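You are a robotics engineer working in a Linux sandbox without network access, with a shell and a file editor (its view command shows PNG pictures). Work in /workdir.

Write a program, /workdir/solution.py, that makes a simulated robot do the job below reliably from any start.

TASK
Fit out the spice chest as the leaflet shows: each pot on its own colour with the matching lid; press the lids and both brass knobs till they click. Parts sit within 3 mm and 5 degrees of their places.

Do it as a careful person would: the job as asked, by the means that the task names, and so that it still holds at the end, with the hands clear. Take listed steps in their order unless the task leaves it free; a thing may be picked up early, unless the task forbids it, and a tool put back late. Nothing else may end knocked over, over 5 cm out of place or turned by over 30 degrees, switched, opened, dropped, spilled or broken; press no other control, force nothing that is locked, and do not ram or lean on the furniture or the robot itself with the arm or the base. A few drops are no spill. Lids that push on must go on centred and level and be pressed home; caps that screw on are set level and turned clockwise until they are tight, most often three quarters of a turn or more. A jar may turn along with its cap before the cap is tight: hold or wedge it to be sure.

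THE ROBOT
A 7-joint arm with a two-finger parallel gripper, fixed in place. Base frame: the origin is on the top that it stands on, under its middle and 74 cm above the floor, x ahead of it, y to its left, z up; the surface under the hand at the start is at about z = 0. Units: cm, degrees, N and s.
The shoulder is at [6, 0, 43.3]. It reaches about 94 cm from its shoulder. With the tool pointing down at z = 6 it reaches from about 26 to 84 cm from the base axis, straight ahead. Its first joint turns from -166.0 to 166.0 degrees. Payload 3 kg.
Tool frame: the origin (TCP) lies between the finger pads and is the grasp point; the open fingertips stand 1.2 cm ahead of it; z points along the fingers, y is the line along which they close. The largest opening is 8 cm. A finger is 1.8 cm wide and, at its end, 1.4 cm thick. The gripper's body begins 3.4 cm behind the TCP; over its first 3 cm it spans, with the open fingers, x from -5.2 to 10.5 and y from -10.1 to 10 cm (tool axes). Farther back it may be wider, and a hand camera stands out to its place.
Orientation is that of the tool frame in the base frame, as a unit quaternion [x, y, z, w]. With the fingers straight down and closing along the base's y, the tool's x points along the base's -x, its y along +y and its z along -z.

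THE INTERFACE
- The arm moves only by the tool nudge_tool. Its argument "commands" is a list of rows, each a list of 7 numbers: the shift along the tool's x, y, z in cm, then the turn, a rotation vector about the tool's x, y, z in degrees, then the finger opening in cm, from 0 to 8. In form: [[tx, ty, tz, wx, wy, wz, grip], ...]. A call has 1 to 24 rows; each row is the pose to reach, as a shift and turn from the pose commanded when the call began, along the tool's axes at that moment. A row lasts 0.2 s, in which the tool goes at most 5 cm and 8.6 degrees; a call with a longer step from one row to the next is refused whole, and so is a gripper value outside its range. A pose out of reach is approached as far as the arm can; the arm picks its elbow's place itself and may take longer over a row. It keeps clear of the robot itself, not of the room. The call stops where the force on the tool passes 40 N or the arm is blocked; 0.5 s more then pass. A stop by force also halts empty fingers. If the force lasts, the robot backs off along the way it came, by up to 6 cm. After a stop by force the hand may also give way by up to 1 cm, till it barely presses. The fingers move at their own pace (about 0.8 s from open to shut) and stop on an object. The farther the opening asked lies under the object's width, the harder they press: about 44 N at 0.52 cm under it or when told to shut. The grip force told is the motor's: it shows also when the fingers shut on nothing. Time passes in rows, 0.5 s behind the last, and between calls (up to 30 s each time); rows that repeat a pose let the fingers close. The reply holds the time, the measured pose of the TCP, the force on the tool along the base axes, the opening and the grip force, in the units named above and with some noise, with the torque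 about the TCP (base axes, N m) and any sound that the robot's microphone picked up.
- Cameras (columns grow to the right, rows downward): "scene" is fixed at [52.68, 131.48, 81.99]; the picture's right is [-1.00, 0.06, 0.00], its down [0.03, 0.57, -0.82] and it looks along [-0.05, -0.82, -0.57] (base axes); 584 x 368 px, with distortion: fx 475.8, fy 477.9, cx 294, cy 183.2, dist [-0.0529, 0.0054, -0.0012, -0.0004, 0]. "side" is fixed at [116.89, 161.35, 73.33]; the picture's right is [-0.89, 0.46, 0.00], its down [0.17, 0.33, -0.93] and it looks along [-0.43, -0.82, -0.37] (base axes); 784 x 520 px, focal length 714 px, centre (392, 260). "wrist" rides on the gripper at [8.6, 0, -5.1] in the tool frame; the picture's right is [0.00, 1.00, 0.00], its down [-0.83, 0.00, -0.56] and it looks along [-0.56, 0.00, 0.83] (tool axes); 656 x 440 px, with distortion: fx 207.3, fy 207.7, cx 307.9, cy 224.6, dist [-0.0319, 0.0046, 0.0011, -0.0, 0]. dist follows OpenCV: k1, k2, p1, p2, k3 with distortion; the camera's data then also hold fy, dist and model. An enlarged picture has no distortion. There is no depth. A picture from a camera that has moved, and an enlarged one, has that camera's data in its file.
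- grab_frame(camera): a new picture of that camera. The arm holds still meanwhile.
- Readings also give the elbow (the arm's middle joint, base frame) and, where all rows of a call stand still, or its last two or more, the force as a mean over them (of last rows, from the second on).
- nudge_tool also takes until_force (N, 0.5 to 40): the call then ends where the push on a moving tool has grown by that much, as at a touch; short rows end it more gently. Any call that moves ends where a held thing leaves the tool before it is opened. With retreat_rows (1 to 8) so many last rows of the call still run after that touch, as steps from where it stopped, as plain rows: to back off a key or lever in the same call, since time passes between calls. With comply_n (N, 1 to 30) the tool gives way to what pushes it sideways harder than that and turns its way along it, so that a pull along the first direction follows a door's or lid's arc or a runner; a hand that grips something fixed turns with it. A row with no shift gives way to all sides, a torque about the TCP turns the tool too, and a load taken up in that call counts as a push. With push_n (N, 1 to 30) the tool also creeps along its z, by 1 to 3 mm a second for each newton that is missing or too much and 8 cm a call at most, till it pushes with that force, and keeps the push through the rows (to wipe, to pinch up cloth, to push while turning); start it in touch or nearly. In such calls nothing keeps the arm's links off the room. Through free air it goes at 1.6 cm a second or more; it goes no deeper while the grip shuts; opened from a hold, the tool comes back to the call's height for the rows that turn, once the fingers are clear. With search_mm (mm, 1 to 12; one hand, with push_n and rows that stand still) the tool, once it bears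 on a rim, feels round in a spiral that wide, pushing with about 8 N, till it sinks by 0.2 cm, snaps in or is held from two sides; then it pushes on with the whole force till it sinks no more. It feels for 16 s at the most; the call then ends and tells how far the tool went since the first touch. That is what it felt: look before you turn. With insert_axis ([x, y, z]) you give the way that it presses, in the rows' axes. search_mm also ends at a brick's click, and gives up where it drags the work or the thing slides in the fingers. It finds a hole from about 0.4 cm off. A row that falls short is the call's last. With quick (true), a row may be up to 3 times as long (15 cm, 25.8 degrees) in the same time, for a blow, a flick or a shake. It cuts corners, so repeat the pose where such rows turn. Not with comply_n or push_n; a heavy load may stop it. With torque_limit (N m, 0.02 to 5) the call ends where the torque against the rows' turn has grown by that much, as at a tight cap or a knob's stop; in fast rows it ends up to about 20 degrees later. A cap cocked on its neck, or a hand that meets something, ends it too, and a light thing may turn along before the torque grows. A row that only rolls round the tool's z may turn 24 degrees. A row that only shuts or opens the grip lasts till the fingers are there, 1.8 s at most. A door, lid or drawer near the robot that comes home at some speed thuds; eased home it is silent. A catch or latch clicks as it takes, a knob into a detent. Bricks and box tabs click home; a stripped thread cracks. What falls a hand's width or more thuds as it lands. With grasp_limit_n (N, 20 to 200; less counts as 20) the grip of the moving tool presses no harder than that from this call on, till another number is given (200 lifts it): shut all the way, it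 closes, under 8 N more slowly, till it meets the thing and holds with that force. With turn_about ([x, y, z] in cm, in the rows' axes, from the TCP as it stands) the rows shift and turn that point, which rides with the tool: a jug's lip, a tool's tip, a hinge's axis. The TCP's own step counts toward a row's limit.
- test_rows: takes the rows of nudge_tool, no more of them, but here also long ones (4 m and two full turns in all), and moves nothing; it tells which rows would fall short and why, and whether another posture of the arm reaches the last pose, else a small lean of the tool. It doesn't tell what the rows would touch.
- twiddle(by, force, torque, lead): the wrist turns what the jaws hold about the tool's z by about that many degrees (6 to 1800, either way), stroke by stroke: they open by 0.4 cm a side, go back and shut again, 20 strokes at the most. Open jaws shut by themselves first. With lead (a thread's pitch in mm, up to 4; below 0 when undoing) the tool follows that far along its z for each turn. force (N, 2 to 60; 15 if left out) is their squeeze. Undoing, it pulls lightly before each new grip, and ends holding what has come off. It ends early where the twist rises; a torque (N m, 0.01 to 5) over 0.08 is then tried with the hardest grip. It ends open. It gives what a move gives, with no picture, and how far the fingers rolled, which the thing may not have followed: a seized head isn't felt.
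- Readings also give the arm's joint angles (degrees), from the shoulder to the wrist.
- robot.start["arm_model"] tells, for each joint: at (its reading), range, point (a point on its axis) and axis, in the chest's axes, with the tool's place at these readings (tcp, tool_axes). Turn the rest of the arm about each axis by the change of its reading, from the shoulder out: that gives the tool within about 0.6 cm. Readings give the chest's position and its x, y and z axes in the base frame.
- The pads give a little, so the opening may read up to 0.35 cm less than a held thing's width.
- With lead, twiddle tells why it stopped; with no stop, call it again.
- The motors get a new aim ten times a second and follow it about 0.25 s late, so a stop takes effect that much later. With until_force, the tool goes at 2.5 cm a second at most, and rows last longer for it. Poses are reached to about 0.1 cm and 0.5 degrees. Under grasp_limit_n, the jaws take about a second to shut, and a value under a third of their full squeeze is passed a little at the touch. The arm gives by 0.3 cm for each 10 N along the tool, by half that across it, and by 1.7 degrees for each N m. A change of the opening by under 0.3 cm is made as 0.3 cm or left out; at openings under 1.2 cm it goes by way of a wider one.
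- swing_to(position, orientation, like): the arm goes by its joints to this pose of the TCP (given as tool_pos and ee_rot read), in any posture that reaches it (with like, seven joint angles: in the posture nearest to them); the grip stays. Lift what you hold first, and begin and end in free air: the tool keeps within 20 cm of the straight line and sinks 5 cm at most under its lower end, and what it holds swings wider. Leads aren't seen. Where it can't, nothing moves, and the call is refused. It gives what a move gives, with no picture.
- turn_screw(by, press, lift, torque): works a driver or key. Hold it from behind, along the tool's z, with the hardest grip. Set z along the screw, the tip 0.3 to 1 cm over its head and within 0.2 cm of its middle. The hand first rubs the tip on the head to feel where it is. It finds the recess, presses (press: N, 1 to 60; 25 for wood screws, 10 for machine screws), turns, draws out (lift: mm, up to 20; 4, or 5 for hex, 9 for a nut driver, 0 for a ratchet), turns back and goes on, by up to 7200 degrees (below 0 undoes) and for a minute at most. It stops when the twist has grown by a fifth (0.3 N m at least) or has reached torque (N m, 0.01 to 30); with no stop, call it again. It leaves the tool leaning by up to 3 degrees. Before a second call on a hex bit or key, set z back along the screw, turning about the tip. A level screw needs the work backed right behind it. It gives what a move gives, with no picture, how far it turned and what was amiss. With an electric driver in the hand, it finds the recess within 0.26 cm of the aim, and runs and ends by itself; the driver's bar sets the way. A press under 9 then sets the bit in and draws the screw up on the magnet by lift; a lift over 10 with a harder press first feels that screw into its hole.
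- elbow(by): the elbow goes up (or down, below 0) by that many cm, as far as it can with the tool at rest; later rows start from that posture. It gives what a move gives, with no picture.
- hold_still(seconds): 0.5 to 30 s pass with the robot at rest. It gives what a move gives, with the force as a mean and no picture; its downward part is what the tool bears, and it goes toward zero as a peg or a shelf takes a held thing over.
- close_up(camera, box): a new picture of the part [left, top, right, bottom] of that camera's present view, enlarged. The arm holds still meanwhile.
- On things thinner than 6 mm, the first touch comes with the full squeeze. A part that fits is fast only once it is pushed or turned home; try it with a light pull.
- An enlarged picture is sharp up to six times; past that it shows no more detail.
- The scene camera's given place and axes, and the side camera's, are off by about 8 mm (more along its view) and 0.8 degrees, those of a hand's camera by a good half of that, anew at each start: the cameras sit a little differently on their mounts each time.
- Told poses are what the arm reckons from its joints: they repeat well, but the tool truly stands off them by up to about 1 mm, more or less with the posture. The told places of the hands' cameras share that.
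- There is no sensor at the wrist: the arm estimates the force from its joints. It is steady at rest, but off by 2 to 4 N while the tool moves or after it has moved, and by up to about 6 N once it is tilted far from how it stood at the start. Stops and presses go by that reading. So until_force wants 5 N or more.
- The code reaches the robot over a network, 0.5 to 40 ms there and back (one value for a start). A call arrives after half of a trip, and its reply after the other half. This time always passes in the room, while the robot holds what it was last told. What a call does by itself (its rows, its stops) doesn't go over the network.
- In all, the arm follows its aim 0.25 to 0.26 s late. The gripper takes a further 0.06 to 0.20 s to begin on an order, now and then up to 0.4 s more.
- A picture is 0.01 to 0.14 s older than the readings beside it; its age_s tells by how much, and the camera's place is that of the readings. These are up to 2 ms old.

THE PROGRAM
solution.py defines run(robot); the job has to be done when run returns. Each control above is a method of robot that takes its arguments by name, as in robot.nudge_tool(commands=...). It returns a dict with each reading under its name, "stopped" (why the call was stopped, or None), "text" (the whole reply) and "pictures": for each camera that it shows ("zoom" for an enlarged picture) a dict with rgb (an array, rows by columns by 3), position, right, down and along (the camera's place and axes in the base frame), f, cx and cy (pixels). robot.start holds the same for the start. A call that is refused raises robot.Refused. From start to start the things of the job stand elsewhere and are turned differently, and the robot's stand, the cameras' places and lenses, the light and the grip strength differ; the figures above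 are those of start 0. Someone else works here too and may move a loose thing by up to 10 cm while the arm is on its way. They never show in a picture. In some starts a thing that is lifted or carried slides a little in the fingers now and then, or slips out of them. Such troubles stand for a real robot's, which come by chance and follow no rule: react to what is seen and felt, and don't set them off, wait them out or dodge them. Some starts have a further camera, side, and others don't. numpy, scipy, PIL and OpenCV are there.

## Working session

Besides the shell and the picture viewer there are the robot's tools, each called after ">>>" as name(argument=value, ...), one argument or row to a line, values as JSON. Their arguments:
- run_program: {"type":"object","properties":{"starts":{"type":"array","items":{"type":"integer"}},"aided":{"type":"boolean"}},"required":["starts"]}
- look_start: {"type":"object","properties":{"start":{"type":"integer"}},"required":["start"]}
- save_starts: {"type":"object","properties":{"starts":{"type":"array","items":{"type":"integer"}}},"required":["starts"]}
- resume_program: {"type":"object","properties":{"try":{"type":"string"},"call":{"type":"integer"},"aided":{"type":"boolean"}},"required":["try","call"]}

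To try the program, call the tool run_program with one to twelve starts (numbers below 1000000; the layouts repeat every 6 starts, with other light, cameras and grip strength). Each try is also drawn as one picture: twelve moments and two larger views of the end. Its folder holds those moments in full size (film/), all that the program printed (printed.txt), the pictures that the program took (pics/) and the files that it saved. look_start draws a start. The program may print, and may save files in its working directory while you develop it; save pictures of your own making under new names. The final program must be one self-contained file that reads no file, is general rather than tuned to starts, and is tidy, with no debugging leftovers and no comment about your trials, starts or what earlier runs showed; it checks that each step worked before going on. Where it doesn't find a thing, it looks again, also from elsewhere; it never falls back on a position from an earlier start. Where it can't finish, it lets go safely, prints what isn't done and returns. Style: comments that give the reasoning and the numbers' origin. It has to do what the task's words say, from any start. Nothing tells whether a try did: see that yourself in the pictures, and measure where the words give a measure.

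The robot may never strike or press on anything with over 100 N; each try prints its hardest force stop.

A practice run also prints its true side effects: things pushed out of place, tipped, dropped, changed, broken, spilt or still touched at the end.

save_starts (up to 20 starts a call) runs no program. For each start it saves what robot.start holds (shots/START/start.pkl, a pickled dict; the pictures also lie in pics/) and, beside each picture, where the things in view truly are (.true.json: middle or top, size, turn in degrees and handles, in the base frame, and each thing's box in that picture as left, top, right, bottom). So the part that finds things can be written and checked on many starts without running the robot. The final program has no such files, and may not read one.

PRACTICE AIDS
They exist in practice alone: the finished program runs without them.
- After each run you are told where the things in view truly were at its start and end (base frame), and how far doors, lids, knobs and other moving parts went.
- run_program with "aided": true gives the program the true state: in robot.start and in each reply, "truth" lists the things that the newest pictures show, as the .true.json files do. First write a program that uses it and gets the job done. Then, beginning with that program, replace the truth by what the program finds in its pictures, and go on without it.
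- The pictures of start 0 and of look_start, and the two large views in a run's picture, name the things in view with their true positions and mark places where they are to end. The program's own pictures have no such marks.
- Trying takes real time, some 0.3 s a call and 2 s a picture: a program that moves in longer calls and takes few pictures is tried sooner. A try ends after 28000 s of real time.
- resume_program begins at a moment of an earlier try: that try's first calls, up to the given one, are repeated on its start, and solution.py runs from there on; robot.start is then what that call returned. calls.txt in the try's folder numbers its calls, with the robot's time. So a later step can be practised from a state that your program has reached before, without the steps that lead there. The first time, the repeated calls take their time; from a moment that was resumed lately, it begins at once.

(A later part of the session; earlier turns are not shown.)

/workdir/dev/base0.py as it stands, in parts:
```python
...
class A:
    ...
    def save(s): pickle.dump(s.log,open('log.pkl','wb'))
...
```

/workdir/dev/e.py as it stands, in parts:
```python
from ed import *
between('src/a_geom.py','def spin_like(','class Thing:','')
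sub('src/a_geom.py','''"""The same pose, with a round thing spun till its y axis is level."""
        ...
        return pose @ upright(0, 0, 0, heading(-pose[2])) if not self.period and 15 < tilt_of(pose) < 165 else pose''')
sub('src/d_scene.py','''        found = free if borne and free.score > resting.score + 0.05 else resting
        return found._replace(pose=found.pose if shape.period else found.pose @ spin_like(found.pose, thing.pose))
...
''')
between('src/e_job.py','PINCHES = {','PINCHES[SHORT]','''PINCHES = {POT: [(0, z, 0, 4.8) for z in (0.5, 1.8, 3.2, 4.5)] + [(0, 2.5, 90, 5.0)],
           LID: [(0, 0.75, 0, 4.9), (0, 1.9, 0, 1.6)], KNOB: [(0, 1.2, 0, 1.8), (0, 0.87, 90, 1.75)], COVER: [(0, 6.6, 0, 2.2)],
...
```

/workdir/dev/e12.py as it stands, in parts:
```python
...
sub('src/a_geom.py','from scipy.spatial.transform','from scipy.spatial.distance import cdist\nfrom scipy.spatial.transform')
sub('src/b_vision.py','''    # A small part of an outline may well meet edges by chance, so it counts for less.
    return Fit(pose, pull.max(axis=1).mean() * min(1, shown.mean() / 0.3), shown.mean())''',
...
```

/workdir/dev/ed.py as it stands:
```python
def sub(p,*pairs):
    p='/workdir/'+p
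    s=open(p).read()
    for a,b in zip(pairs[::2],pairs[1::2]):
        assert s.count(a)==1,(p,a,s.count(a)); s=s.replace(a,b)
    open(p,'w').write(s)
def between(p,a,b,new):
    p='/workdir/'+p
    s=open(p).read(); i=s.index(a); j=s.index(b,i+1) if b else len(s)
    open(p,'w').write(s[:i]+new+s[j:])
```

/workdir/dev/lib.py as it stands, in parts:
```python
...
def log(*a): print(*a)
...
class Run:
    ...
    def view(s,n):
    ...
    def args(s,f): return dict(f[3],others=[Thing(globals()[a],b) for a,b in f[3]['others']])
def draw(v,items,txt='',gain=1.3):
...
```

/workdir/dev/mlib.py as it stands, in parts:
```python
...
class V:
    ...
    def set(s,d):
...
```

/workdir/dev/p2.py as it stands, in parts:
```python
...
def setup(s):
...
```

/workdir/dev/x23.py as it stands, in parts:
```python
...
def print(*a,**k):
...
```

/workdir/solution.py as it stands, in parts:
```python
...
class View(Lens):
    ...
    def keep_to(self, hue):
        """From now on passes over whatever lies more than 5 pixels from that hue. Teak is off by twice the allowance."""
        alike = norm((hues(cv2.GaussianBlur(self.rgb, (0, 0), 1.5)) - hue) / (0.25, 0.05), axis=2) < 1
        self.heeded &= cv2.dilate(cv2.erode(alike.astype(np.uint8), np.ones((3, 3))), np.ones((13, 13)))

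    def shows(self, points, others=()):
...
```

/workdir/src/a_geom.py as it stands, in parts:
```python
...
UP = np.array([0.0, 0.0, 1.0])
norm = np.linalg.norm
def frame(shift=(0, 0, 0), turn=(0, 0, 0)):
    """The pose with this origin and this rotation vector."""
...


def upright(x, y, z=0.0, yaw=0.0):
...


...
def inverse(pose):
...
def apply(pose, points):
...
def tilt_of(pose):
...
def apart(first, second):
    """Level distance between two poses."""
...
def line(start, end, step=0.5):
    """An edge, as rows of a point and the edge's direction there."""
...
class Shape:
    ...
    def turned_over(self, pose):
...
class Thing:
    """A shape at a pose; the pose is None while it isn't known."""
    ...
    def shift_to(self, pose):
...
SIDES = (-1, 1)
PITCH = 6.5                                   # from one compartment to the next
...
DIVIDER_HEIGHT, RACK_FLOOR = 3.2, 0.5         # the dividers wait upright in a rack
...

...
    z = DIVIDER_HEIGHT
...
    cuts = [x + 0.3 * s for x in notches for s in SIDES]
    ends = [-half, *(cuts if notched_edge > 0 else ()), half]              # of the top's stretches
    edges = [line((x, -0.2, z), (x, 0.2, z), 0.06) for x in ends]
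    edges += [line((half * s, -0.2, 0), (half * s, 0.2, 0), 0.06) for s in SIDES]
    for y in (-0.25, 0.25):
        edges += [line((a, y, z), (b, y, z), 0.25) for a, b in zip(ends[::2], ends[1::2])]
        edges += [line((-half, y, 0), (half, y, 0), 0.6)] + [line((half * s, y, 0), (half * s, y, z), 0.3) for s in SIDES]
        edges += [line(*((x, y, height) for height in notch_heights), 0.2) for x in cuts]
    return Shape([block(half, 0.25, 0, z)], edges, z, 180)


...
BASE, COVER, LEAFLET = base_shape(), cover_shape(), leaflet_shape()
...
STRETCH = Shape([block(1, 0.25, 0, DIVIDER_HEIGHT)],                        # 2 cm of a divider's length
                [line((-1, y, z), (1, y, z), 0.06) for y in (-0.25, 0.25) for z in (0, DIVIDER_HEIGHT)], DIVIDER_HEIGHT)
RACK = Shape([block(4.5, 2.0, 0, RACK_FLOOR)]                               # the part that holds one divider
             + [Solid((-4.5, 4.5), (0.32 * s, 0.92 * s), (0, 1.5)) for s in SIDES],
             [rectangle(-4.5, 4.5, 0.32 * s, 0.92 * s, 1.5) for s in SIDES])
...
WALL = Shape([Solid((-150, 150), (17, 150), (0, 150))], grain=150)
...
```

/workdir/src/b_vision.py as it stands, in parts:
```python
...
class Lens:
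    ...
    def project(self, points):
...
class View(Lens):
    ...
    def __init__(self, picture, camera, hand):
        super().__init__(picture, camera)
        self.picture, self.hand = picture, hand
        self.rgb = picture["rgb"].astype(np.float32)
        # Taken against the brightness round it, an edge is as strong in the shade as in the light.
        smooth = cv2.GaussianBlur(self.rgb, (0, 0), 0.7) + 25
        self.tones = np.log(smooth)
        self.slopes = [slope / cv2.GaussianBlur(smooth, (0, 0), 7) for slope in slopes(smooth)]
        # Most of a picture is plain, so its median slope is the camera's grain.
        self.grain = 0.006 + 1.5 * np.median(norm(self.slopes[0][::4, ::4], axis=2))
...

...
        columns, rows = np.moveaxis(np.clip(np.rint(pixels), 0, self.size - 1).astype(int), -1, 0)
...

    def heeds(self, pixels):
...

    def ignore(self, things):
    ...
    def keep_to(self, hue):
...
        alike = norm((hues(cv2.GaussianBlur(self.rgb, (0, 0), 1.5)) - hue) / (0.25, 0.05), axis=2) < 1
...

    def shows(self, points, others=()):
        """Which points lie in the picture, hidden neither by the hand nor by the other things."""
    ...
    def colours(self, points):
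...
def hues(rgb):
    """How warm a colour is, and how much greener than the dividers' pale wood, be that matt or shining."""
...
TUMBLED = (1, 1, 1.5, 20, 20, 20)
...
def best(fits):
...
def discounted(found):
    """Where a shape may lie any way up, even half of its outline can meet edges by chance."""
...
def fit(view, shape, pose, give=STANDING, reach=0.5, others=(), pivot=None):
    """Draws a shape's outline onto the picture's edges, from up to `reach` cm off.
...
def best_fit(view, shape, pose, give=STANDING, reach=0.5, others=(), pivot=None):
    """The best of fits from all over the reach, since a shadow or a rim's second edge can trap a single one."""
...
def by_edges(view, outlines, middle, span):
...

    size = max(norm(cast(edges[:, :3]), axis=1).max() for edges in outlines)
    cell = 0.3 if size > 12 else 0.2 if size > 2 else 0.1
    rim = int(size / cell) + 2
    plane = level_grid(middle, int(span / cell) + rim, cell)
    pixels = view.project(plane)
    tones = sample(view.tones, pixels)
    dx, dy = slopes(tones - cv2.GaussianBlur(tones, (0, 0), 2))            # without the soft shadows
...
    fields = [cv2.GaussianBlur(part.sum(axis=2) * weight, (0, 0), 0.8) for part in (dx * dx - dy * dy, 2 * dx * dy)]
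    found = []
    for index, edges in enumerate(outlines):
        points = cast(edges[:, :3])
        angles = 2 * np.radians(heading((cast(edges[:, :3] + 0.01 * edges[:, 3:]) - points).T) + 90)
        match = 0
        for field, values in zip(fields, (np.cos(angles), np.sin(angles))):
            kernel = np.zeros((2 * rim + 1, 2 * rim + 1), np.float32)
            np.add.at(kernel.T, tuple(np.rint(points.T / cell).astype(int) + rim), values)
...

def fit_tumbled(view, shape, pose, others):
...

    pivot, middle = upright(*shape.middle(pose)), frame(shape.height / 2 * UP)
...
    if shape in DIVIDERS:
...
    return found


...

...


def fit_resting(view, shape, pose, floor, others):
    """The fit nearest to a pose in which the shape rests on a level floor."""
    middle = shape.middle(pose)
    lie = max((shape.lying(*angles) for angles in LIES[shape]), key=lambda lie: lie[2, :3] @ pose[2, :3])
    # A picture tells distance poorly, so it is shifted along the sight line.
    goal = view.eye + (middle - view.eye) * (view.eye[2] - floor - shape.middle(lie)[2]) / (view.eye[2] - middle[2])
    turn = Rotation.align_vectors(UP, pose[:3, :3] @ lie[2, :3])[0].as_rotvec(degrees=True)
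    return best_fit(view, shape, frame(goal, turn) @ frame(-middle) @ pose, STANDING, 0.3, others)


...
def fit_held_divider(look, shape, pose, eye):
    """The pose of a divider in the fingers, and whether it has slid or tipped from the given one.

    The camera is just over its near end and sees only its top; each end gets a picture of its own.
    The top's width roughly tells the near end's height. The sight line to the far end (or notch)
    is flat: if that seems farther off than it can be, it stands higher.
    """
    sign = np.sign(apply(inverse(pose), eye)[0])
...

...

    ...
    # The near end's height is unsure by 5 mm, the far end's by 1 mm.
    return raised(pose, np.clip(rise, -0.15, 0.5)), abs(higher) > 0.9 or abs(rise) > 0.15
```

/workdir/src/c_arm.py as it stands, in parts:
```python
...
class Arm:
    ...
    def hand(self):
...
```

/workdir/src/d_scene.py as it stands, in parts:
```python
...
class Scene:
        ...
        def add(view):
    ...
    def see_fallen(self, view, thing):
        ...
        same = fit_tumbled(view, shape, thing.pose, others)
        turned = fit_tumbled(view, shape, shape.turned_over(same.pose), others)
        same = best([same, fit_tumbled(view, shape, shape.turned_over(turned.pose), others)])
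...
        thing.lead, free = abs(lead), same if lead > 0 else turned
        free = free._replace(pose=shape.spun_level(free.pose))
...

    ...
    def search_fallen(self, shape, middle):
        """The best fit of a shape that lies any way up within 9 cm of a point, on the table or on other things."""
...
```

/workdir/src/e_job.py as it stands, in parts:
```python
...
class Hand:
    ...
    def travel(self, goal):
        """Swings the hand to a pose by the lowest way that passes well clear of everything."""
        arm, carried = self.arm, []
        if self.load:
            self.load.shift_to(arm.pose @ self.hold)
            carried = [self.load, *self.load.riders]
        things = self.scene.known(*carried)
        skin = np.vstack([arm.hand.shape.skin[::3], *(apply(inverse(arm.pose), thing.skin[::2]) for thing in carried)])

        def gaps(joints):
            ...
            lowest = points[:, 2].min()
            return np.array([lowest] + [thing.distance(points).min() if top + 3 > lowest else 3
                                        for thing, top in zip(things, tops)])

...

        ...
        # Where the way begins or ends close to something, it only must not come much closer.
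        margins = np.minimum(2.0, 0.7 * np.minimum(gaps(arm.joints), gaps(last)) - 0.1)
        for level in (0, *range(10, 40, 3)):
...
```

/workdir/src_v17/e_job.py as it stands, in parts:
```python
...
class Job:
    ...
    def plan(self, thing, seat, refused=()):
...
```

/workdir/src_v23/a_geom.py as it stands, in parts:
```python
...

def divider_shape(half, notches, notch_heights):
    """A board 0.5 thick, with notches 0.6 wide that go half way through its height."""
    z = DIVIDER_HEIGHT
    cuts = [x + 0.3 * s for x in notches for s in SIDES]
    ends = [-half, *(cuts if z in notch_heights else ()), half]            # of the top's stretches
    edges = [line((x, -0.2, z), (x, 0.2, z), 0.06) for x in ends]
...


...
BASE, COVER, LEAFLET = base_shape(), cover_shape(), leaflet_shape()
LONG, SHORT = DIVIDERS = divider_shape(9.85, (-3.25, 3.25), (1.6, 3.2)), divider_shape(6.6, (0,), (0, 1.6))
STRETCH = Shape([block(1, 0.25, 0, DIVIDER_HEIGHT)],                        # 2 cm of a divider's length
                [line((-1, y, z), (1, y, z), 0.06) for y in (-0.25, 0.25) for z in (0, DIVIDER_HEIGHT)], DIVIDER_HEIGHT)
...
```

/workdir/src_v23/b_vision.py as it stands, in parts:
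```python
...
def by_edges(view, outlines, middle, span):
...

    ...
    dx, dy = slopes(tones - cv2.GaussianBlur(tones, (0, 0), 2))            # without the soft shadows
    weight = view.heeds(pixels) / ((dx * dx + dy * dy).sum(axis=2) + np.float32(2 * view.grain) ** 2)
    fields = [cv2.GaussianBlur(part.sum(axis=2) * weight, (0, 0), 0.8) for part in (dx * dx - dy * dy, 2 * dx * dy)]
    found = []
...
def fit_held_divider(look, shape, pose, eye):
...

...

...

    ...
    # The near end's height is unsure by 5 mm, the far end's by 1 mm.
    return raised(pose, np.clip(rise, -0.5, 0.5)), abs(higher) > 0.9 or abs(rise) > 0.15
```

View /workdir/pics/a.png

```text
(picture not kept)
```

```bash
cd /workdir/dev; python3 - <<'E'
from ed import *
sub('src/b_vision.py',
'''        self.heeded = np.pad(np.ones(self.size[::-1] - 8, np.uint8), 4)

    def heeds(self, pixels):
        columns, rows = np.moveaxis(np.clip(np.rint(pixels), 0, self.size - 1).astype(int), -1, 0)
        return self.heeded[rows, columns] > 0
''','''        self.heeded = np.pad(np.ones(self.size[::-1] - 8, np.uint8), 4)    # where the picture tells anything
        self.likely = np.ones_like(self.heeded)                            # where edges may be the sought thing's

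    def read(self, mask, pixels):
        columns, rows = np.moveaxis(np.clip(np.rint(pixels), 0, self.size - 1).astype(int), -1, 0)
        return mask[rows, columns] > 0

    def heeds(self, pixels):
        return self.read(self.heeded, pixels)
''',
'''        """From now on passes over whatever lies more than 5 pixels from that hue. Teak is off by twice the allowance."""''',
'''        """From now on sees no edge more than 5 pixels from that hue. Teak is off by twice the allowance."""''',
'''        self.heeded &= cv2.dilate(cv2.erode(alike.astype(np.uint8), np.ones((3, 3))), np.ones((13, 13)))
''','''        self.likely = cv2.dilate(cv2.erode(alike.astype(np.uint8), np.ones((3, 3))), np.ones((13, 13)))
        self.slopes = [slope * self.likely[..., None] for slope in self.slopes]
''',
'''    weight = view.heeds(pixels) / ((dx * dx + dy * dy).sum(axis=2) + np.float32(2 * view.grain) ** 2)
''','''    strength = (dx * dx + dy * dy).sum(axis=2) + np.float32(2 * view.grain) ** 2
    weight = view.read(view.heeded & view.likely, pixels) / strength
''')
between('src/b_vision.py','def fit_tumbled','def fit_resting','''def fit_tumbled(view, shape, pose, others):
    """A fit that is free in all ways."""
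    def improved(found, starts):
        fits = [found] + [fit(view, shape, start, TUMBLED, 0.6, others, pivot) for start in starts]
        return max((fit(view, shape, rough.pose, TUMBLED, 0.2, others, pivot) for rough in fits),
                   key=lambda fine: discounted(fine).score)

    pivot, middle = upright(*shape.middle(pose)), frame(shape.height / 2 * UP)
    found = improved(best_fit(view, shape, pose, TUMBLED, 0.6, others, pivot), ())
    if shape in DIVIDERS:
        # A board's long edges fit as well when it is slid along, nearer or farther, or leans the other way.
        found = improved(found, [found.pose @ upright(x * side, 0) for x in (1, 2, 4, 6.5) for side in SIDES])
        sight = shape.middle(found.pose) - view.eye
        found = improved(found, [frame(share * sight) @ found.pose for share in (-0.12, -0.06, 0.06, 0.12)])
        found = improved(found, [found.pose @ middle @ frame(turn=(roll, 0, 0)) @ inverse(middle)
                                 for roll in range(-75, 90, 15)])
    return found


def notch_lead(view, shape, pose, others):
    """How much plainer a divider's notches show where that pose has them than along its other edge."""
    def mark(edge):
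        """The strongest change of tone along the faces at that edge: 0.3 or more at a notch, under 0.1 on plain wood."""
        marks, half = [], DIVIDER_HEIGHT / 2
        faces = [((0, half + edge * half), edge * UP)] + [((0.25 * s, half + edge), (0, s, 0)) for s in SIDES]
        for x, (place, normal) in product(notches, faces):
            points = apply(pose, line((x - 1.3, *place), (x + 1.3, *place), 0.1)[:, :3])
            sight = view.eye - points.mean(axis=0)
            if sight @ pose[:3, :3] @ normal > 0.35 * norm(sight) and view.shows(points, others).all():
                tones = np.log(view.colours(points) + 25)
                marks.append(min(norm(tones - np.linspace(tones[0], tones[-1], len(tones)), axis=1).max(), 0.3))
        return max(marks, default=0.12)

    notches, notched_edge = NOTCHES[shape]
    return mark(notched_edge) - mark(-notched_edge)


''')
sub('src/b_vision.py','np.clip(rise, -0.5, 0.5))','np.clip(rise, -0.15, 0.5))')
sub('src/a_geom.py','''def divider_shape(half, notches, notch_heights):
    """A board 0.5 thick, with notches 0.6 wide that go half way through its height."""
    z = DIVIDER_HEIGHT
''','''def divider_shape(half, notches, notched_edge):
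    """A board 0.5 thick. Its notches are 0.6 wide and go half way through from its top (1) or foot (-1)."""
    z = DIVIDER_HEIGHT
    notch_heights = z / 2, z / 2 * (1 + notched_edge)
''','(cuts if z in notch_heights else ()), half]            #','(cuts if notched_edge > 0 else ()), half]              #',
'''LONG, SHORT = DIVIDERS = divider_shape(9.85, (-3.25, 3.25), (1.6, 3.2)), divider_shape(6.6, (0,), (0, 1.6))
''','''LONG_NOTCHES, SHORT_NOTCHES = ((-PITCH / 2, PITCH / 2), 1), ((0,), -1)
LONG, SHORT = DIVIDERS = divider_shape(9.85, *LONG_NOTCHES), divider_shape(6.6, *SHORT_NOTCHES)
NOTCHES = {LONG: LONG_NOTCHES, SHORT: SHORT_NOTCHES}
''')
sub('src/d_scene.py','''        turned = fit_tumbled(view, shape, shape.turned_over(same.pose), others)
        same = best([same, fit_tumbled(view, shape, shape.turned_over(turned.pose), others)])
        lead = 0.7 * thing.lead + 0.01 + same.score - turned.score
''','''        turned = fit_tumbled(view, shape, shape.turned_over(same.pose), others)
        same = best([same, fit_tumbled(view, shape, shape.turned_over(turned.pose), others)])
        lead = notch_lead(view, shape, same.pose, others) if shape in DIVIDERS else same.score - turned.score
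        lead += 0.7 * thing.lead + 0.01
''')
E
cat > m4.py <<'E'
from lib import *
import lib
for s in (6,7,8,9):
    R=Run('025_start%d'%s); seen=set(); out=[]
    for f in R.F:
        if f[5]=='tumbled' and f[0] not in seen and f[4][1]>.8 and f[4][2]>.55:
            seen.add(f[0]); sh=getattr(lib,f[1]); out.append('%d t%.0f e%.0f %.2f'%(f[0],tilt_of(f[4][0]),np.degrees(np.arcsin(f[4][0][2,0])),notch_lead(R.view(f[0]),sh,f[4][0],R.args(f)['others'])))
    print(s,' | '.join(out))
E
python3 m4.py
```

```text
6 52 t91 e26 -0.09 | 54 t89 e25 0.10 | 57 t89 e25 0.11 | 58 t88 e25 0.15 | 59 t90 e90 0.09 | 60 t90 e90 0.11 | 61 t90 e90 0.05 | 65 t90 e90 0.18 | 76 t90 e-90 0.00 | 78 t90 e-90 0.00 | 81 t90 e-90 0.18 | 84 t90 e-90 0.16 | 87 t89 e-89 0.18 | 90 t90 e-90 0.18 | 91 t90 e-90 0.00 | 95 t90 e-90 0.18 | 100 t90 e-90 0.18 | 102 t90 e-90 0.00 | 103 t91 e-89 0.00 | 104 t0 e0 0.00 | 106 t1 e-0 0.18 | 107 t3 e-0 0.18 | 139 t7 e-4 -0.06 | 141 t0 e0 -0.01 | 144 t3 e-2 -0.07 | 145 t2 e-0 -0.03 | 175 t90 e-0 0.23 | 177 t77 e-1 0.23 | 180 t90 e0 0.22 | 181 t90 e0 0.23 | 182 t90 e-90 0.00 | 183 t90 e-90 -0.06 | 184 t90 e-90 0.07 | 186 t90 e-90 0.00 | 187 t91 e-88 0.00 | 188 t0 e0 0.00 | 190 t2 e1 -0.18 | 191 t2 e0 -0.18
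7 47 t63 e-0 -0.05 | 49 t117 e-0 0.00 | 52 t116 e0 0.13 | 53 t116 e0 0.09 | 58 t63 e-0 -0.11 | 60 t117 e-0 0.06 | 65 t116 e0 0.10 | 66 t117 e-0 0.01 | 67 t91 e-89 0.13 | 68 t90 e-90 0.12 | 69 t90 e-90 0.06 | 71 t90 e-90 0.04 | 73 t1 e0 0.18 | 75 t0 e0 0.18 | 76 t1 e1 0.18 | 106 t0 e-0 -0.07 | 108 t10 e6 -0.17 | 111 t2 e-2 -0.13 | 112 t1 e-1 -0.10 | 148 t92 e8 0.21 | 150 t92 e7 0.22 | 153 t93 e7 0.19 | 154 t93 e7 0.00 | 155 t90 e90 0.00 | 156 t90 e90 0.00 | 157 t90 e90 -0.00 | 159 t90 e90 -0.01 | 160 t90 e87 0.00 | 161 t0 e0 0.01 | 163 t1 e-1 0.01 | 164 t0 e0 -0.03 | 176 t2 e-2 -0.10 | 180 t2 e-2 -0.05 | 181 t1 e-0 -0.11
8 51 t7 e-7 0.18 | 53 t8 e-8 0.18 | 56 t8 e-8 0.18 | 57 t8 e-8 0.18 | 59 t171 e-9 -0.18 | 61 t173 e-7 -0.18 | 65 t171 e-9 -0.18 | 66 t174 e-6 0.00 | 68 t8 e-8 0.18 | 70 t173 e-7 -0.18 | 74 t90 e-90 -0.05 | 76 t89 e-89 -0.00 | 79 t89 e-89 0.00 | 81 t89 e-89 0.03 | 84 t90 e-90 -0.04 | 89 t91 e-89 0.15 | 91 t90 e-90 -0.11 | 93 t90 e-90 -0.11 | 95 t90 e-90 0.08 | 100 t92 e-88 0.18 | 101 t90 e-90 0.06 | 103 t90 e-89 -0.09 | 105 t90 e-90 0.07 | 107 t0 e0 0.18 | 111 t0 e-0 0.18 | 112 t178 e1 -0.18 | 144 t89 e-0 0.18 | 146 t90 e-0 0.20 | 160 t90 e-0 -0.15 | 162 t88 e0 -0.16 | 165 t90 e0 0.14 | 166 t90 e0 0.00 | 167 t90 e-90 0.00 | 168 t90 e-90 0.00 | 169 t90 e-90 -0.02 | 171 t90 e-89 0.00 | 172 t85 e-85 0.00 | 174 t90 e-89 0.00 | 176 t90 e-89 0.00 | 177 t91 e-89 0.00 | 178 t0 e0 0.00 | 180 t3 e3 -0.03 | 181 t2 e2 -0.16 | 201 t90 e0 0.13 | 205 t90 e-90 0.19 | 207 t90 e-90 0.00 | 208 t90 e-90 0.00 | 210 t90 e-90 -0.07 | 211 t90 e-90 -0.04 | 212 t90 e-90 -0.18 | 213 t90 e-90 -0.11 | 214 t90 e-90 -0.06 | 216 t90 e-90 0.00 | 217 t86 e-86 0.00 | 220 t88 e-88 0.00 | 222 t90 e-90 0.00 | 223 t88 e-88 0.00 | 224 t1 e0 0.00 | 226 t3 e3 -0.18 | 227 t3 e3 -0.18 | 247 t3 e3 -0.18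 | 251 t0 e-0 -0.18 | 253 t2 e2 -0.18 | 254 t0 e0 -0.18 | 276 t2 e2 -0.18 | 280 t2 e2 -0.18 | 281 t1 e0 -0.18 | 347 t2 e2 -0.18 | 351 t1 e1 -0.18 | 352 t0 e0 -0.18
9 51 t121 e-0 0.06 | 53 t121 e-0 0.10 | 56 t122 e-0 0.14 | 57 t121 e-0 0.15 | 58 t91 e-89 -0.03 | 59 t91 e-89 -0.08 | 60 t92 e-88 -0.10 | 62 t90 e-90 0.18 | 63 t90 e-90 0.13 | 64 t1 e0 0.18 | 66 t1 e-0 0.18 | 67 t2 e-0 0.18 | 99 t87 e-1 -0.15 | 101 t91 e-0 0.15 | 104 t90 e0 0.17 | 105 t90 e0 0.00 | 129 t90 e-90 0.00 | 134 t90 e-90 0.00 | 137 t50 e-3 0.02 | 151 t90 e-90 0.18 | 153 t80 e-76 0.00 | 179 t98 e-82 -0.09 | 211 t97 e-83 -0.07 | 240 t90 e-90 0.00 | 241 t90 e-88 0.00 | 242 t0 e0 0.00 | 244 t2 e1 -0.18 | 245 t3 e0 -0.18 | 269 t2 e2 -0.18 | 273 t3 e3 -0.18 | 274 t3 e0 -0.18 | 296 t3 e3 -0.18 | 300 t3 e3 -0.18 | 301 t4 e0 -0.18 | 319 t3 e3 -0.18 | 323 t3 e2 -0.18 | 324 t3 e0 -0.18 | 360 t3 e3 -0.18 | 364 t3 e3 -0.18 | 365 t4 e0 -0.18 | 409 t3 e3 -0.18 | 413 t3 e3 -0.18 | 414 t3 e0 -0.18 | 474 t3 e3 -0.18 | 478 t3 e3 -0.18 | 479 t3 e0 -0.18
```

```bash
cd /workdir/dev; cat > m5.py <<'E'
from lib import *
import lib
ims=[]
for s,v in ((6,190),(6,191),(7,108),(7,111),(8,181),(7,176),(9,244),(8,226),(9,240),(9,60),(8,212),(8,91)):
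    R=Run('025_start%d'%s); f=[f for f in R.F if f[0]==v and f[5]=='tumbled'][0]; V=R.view(v); sh=getattr(lib,f[1])
    c=V.project(sh.middle(f[4][0])[None])[0]; im=cv2.getRectSubPix(np.clip(V.rgb*1.4,0,255).astype(np.uint8),(100,140),tuple(map(float,c)))
    im=cv2.resize(im,None,fx=2,fy=2,interpolation=cv2.INTER_CUBIC); cv2.putText(im,'%d:%d'%(s,v),(4,16),0,.5,(255,255,0)); ims.append(im)
save('a',ims,6)
E
python3 m5.py
```

```text
(no output)
```

View /workdir/pics/a.png

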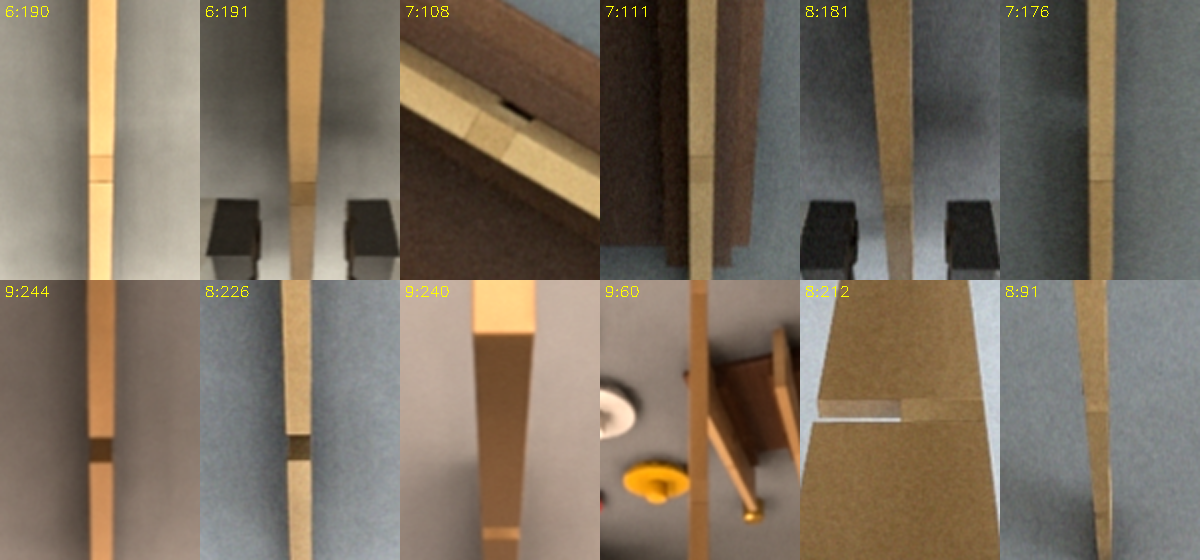

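```bash
cd /workdir/dev; cat > m6.py <<'E'
from lib import *
import lib
def marks(view,shape,pose,others,edge):
    out=[]; half=1.6
    faces = [((0, half + edge * half), edge * UP)] + [((0.25 * s, half + edge), (0, s, 0)) for s in SIDES]
    for x, (place, normal) in product(NOTCHES[shape][0], faces):
        points = apply(pose, line((x - 1.3, *place), (x + 1.3, *place), 0.1)[:, :3]); sight = view.eye - points.mean(axis=0)
        if sight @ pose[:3, :3] @ normal > 0.35 * norm(sight) and view.shows(points, others).all():
            tones = cv2.blur(np.log(view.colours(points) + 25),(1,5))
            out.append(norm(tones - np.linspace(tones[0], tones[-1], len(tones)), axis=1).max())
    return '%d'%(100*max(out)) if out else '-'
for s in (6,7,8,9):
    R=Run('025_start%d'%s); seen=set(); out={'up':[],'flat':[],'end':[]}
    for f in R.F:
        if f[5]=='tumbled' and f[0] not in seen and f[4][1]>.8 and f[4][2]>.55:
            seen.add(f[0]); sh=getattr(lib,f[1]); p=f[4][0]; V=R.view(f[0]); m=[marks(V,sh,p,R.args(f)['others'],e*NOTCHES[sh][1]) for e in (1,-1)]
            if m!=['-','-']: out['up' if abs(p[2,2])>.9 else 'end' if abs(p[2,0])>.9 else 'flat'].append('%s%d %s/%s'%(f[1][0],f[0],*m))
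    for k in out: print(s,k,' '.join(out[k]))
E
python3 m6.py
```

```text
6 up L106 158/- L107 167/- S139 -/8 S141 -/7 S144 -/7 S145 -/12 S190 -/18 S191 -/36
6 flat L52 18/149 L54 182/18 L57 88/15 L58 24/9 S175 85/5 S177 88/5 S180 159/4 S181 131/5
6 end L59 16/5 L60 18/6 L61 45/20 L65 55/- L81 47/- L84 19/- L87 54/- L90 61/- L95 49/- L100 53/- S182 10/7 S183 11/14 S184 26/9
7 up L73 133/- L75 75/- L76 43/- S106 -/16 S108 -/21 S111 -/20 S112 -/17 S161 -/7 S163 -/6 S164 -/11 S176 -/8 S180 -/7 S181 -/10
7 flat L47 16/136 L49 129/14 L52 161/14 L53 155/16 L58 13/129 L60 128/16 L65 172/18 L66 163/20 S148 125/7 S150 154/5 S153 72/4
7 end L67 35/12 L68 48/16 L69 37/18 L71 11/- S157 7/7 S159 -/8
8 up L51 116/- L53 176/- L56 120/- L57 14/- L59 -/106 L61 -/113 L65 -/87 L68 108/- L70 -/99 L107 63/- L111 150/- L112 -/74 S180 -/9 S181 -/20 S226 -/126 S227 -/79 S247 -/112 S251 -/102 S253 -/101 S254 -/56 S276 -/107 S280 -/107 S281 -/51 S347 -/109 S351 -/112 S352 -/55
8 flat S144 108/6 S146 117/5 S160 12/76 S162 12/72 S165 163/6 S201 144/11
8 end L74 -/14 L76 9/- L79 7/- L81 13/- L84 4/- L89 22/- L91 -/18 L93 -/10 L95 9/- L100 21/- L101 18/- L103 -/19 L105 9/- S169 10/8 S205 63/6 S210 6/12 S211 11/28 S212 6/46 S213 8/51 S214 8/25
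9 up L64 78/- L66 150/- L67 50/- S244 -/117 S245 -/67 S269 -/99 S273 -/102 S274 -/41 S296 -/91 S300 -/95 S301 -/38 S319 -/94 S323 -/95 S324 -/40 S360 -/93 S364 -/97 S365 -/43 S409 -/88 S413 -/92 S414 -/41 S474 -/97 S478 -/96 S479 -/43
9 flat L51 105/22 L53 118/19 L56 169/12 L57 160/12 S99 14/99 S101 110/14 S104 170/12 S137 2/1
9 end L58 -/15 L59 -/18 L60 -/18 L62 37/- L63 21/- S151 42/- S179 2/- S211 1/-
```

```bash
cd /workdir/dev; python3 - <<'E'
from ed import *
sub('src/b_vision.py',
'''0.3 or more at a notch, under 0.1 on plain wood."""''','''mostly over 0.4 at a notch, under 0.25 on plain wood."""''',
'''                tones = np.log(view.colours(points) + 25)
                marks.append(min(norm(tones - np.linspace(tones[0], tones[-1], len(tones)), axis=1).max(), 0.3))
        return max(marks, default=0.12)
''','''                tones = cv2.blur(np.log(view.colours(points) + 25), (1, 5))
                marks.append(norm(tones - np.linspace(tones[0], tones[-1], len(tones)), axis=1).max())
        return min(max(marks, default=0.25), 1)
''','''    return mark(notched_edge) - mark(-notched_edge)''','''    return (mark(notched_edge) - mark(-notched_edge)) / 3''')
sub('src/e_job.py','''        arm, carried = self.arm, []
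        if self.load:
            self.load.shift_to(arm.pose @ self.hold)
            carried = [self.load, *self.load.riders]
''','''        arm, carried, clear = self.arm, [], 2
        if self.load:
            self.load.shift_to(arm.pose @ self.hold)
            carried, clear = [self.load, *self.load.riders], clear if self.plan.watched else 5
''','''if top + 3 > lowest else 3
''','''if top + 1.5 * clear > lowest else 1.5 * clear
''','np.minimum(2.0, 0.7 *','np.minimum(clear, 0.7 *')
E
cat > m7.py <<'E'
from lib import *
import lib
for s,vs in ((9,(129,221,151,101)),(6,(76,78,81,139)),(8,(76,79,89,171)),(7,(108,47))):
    R=Run('025_start%d'%s); st=pickle.load(open(sorted(glob.glob(R.d+'/state*.pkl'))[0],'rb')); w=np.median(st['woods'],axis=0); print(s,'wood',w)
    base=[t[2] for t in st['things'] if t[1]=='BASE'][0]
    for v in vs:
        f=[f for f in R.F if f[0]==v and f[5]=='tumbled'][0]; V=R.view(v); p=f[4][0]; y=.25*np.sign(apply(inverse(p),V.eye)[1])
        c=np.median(V.colours(apply(p,line((-5,y,1.6),(5,y,1.6))[:,:3])),axis=0); print('  ',v,c,hues(c)-w)
    f=[f for f in R.F if f[1]=='BASE' and f[5]=='locate'][0]; V=R.view(f[0])
    for a,b in (((-9,6.8,4.2),(9,6.8,4.2)),((9.5,-5,3),(9.5,5,3)),((-9.5,-5,3),(-9.5,5,3)),((-9,0,2),(9,0,2))):
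        c=np.median(V.colours(apply(base,line(a,b)[:,:3])),axis=0); print('   teak',c,hues(c)-w)
E
python3 m7.py
```

```text
9 wood [ 1.01 -0.05]
   129 [101.52  72.34  46.8 ] [-0.25 -0.02]
   221 [98.   71.02 47.81] [-0.3  -0.02]
   151 [109.28  85.69  68.4 ] [-0.55 -0.03]
   101 [161.22 113.28  69.37] [-0.18 -0.01]
   teak [122.56  76.25  54.21] [-0.21 -0.14]
   teak [51.34 26.72 13.83] [ 0.25 -0.14]
   teak [82.91 46.91 28.78] [ 0.02 -0.15]
   teak [139.52  81.83  49.34] [ 0.01 -0.12]
6 wood [ 0.84 -0.  ]
   76 [153.83 120.69  81.24] [-0.21 -0.02]
   78 [150.87 120.45  84.3 ] [-0.26 -0.02]
   81 [122.98 100.24  74.4 ] [-0.34 -0.02]
   139 [168.53 127.3   76.41] [-0.06 -0.  ]
   teak [149.87 102.46  74.27] [-0.14 -0.13]
   teak [65.03 39.91 22.25] [ 0.2  -0.11]
   teak [94.53 60.68 38.23] [ 0.05 -0.12]
   teak [167.54 109.23  67.67] [ 0.06 -0.11]
8 wood [0.68 0.  ]
   76 [113.67 100.24  88.08] [-0.43 -0.04]
   79 [114.89 102.43  87.32] [-0.41 -0.02]
   89 [125.86 107.46  83.28] [-0.27 -0.01]
   171 [109.32  97.52  82.65] [-0.4  -0.02]
   teak [122.7   91.55  73.16] [-0.17 -0.11]
   teak [54.23 34.16 21.54] [ 0.22 -0.14]
   teak [75.94 51.07 36.68] [ 0.03 -0.14]
   teak [138.57  94.    65.72] [ 0.06 -0.13]
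7 wood [0.67 0.02]
   108 [124.07 101.68  69.43] [-0.1  -0.02]
   47 [128.16 109.11  75.93] [-0.15 -0.  ]
   teak [97.76 74.5  58.61] [-0.17 -0.12]
   teak [41.05 27.18 17.77] [ 0.13 -0.14]
   teak [61.52 41.46 30.  ] [ 0.03 -0.17]
   teak [111.51  78.59  53.19] [ 0.06 -0.12]
```

```bash
cd /workdir/dev; python3 - <<'E'
from ed import *
between('src/b_vision.py','''        """From now on sees no edge more''','        self.likely = cv2.dilate','''        """From now on sees no edge more than 5 pixels from wood of that hue."""
        # A sheen takes up to 0.5 off the wood's warmth; teak is less green by 0.11 or more.
        alike = (np.abs(hues(cv2.GaussianBlur(self.rgb, (0, 0), 1.5)) - hue + (0.15, 0)) < (0.35, 0.055)).all(axis=2)
''')
E
cat > m8.py <<'E'
from lib import *
import lib
from p2 import setup
def restore(R,n=None,s=None):
    fs=sorted(glob.glob(R.d+'/state*.pkl'),key=lambda f:int(f.split('state')[1][:-4])); st=pickle.load(open(fs[n or 0],'rb'))
    job,S=setup(int(R.d.split('start')[1])%6)
    S.things=[t for t in S.things if t.shape is not RACK]; k=len(S.things)
    for i,(name,sh,pose,fallen,fitted) in enumerate(st['things']):
        if i>=k: S.things.append(Thing(getattr(lib,sh)))
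        t=S.things[i]; t.pose,t.fallen=pose,fallen
        if fitted and t not in S.fitted: S.fitted.append(t)
    S.racks=[t for t in S.things if t.shape is RACK]; S.wall=next(t for t in S.things if t.shape is WALL)
    S.table,S.woods,S.camera.error=st['table'],st['woods'],st['error']; S.arm.joints,S.arm.pose,S.arm.opening=st['joints'],st['pose'],st['opening']
    return job,S
if __name__=='__main__':
  lib.log=lambda *a:print(*a) if a[0]=='FALLEN' else 0
  ims=[]
  for r,s,v,sh,xy,gone in [(24,0,244,SHORT,(37,0),3),(24,0,90,LONG,(38,29),1),(24,2,49,LONG,(50,14),1),(24,4,40,LONG,(50,12),1),(24,3,60,LONG,(40,35),1),(24,5,50,LONG,(38,-32),1),(25,10,63,LONG,(43.8,8.3),1),(25,11,47,LONG,(42,-28),1),(25,9,128,SHORT,(34.5,31.5),2),(25,9,109,SHORT,(34.5,31.5),2),(25,6,75,LONG,None,1),(25,8,75,LONG,None,1)][int(sys.argv[1])::2]:
    R=Run('%03d_start%d'%(r,s)); job,S=setup(s) if r==24 else restore(R)
    if xy is None: xy=sh.middle([f for f in R.F if f[0]==v+1 and f[5]=='tumbled'][0][4][0])[:2]
    D=[S.dividers[0]]+sorted(S.dividers[1:],key=lambda t:-np.sign(gone)*apart(t.pose,S.dividers[0].pose))
    for t in D[:abs(gone)]: t.pose=None
    V=R.view(v); S.camera.look=lambda p=None:R.view(v); S.arm.pose=V.hand.pose
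    t=time.time(); f=S.search_fallen(sh,np.array([*xy,0.])); print(s,v,'%.0fs'%(time.time()-t))
    V.keep_to(np.median(S.woods,axis=0)); im=draw(V,[(sh,f.pose,'%.2f'%f.score,())] if f.pose is not None else []); im[cv2.morphologyEx(V.likely,cv2.MORPH_GRADIENT,np.ones((2,2)))>0]=(255,0,255)
    ims.append(cv2.resize(im,(410,275),interpolation=cv2.INTER_AREA))
  cv2.imwrite('../pics/a%s.png'%sys.argv[1],np.vstack([np.hstack(ims[i:i+3]) for i in (0,3)])[...,::-1])
E
python3 m8.py 0 > /tmp/o0 2>&1 & python3 m8.py 1 > /tmp/o1 2>&1; wait; cat /tmp/o0 /tmp/o1; python3 -c "
import cv2,numpy as np
cv2.imwrite('../pics/a.png',np.vstack([cv2.imread('../pics/a%d.png'%i) for i in (0,1)]))"
```

```text
FALLEN (36.7 0.0 0.8 h49 e-0 t103) s0.91 v0.94
0 244 4s
FALLEN (49.5 16.2 3.7 h40 e-8 t92) s0.90 v1.00
2 49 10s
FALLEN (43.4 44.1 0.3 h-2 e0 t90) s0.81 v1.00
3 60 7s
FALLEN (42.9 4.4 1.7 h162 e5 t63) s0.87 v0.99
10 63 11s
FALLEN (34.2 31.5 6.6 h-148 e-90 t90) s0.80 v1.00
9 128 4s
FALLEN (39.6 30.1 9.8 h27 e-90 t90) s0.84 v1.00
6 75 6s
FALLEN (37.4 31.4 9.8 h-8 e-90 t90) s0.83 v1.00
0 90 6s
FALLEN (50.1 12.6 1.6 h44 e-0 t0) s0.53 v0.50
4 40 12s
FALLEN (37.1 -32.1 4.6 h-179 e-18 t19) s0.95 v0.91
5 50 8s
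FALLEN (42.1 -28.3 2.9 h177 e5 t7) s0.85 v1.00
11 47 10s
FALLEN (34.2 31.5 6.6 h67 e-90 t90) s0.84 v1.00
9 109 3s
FALLEN (54.6 -8.2 9.8 h-26 e-90 t90) s0.42 v1.00
8 75 6s
```

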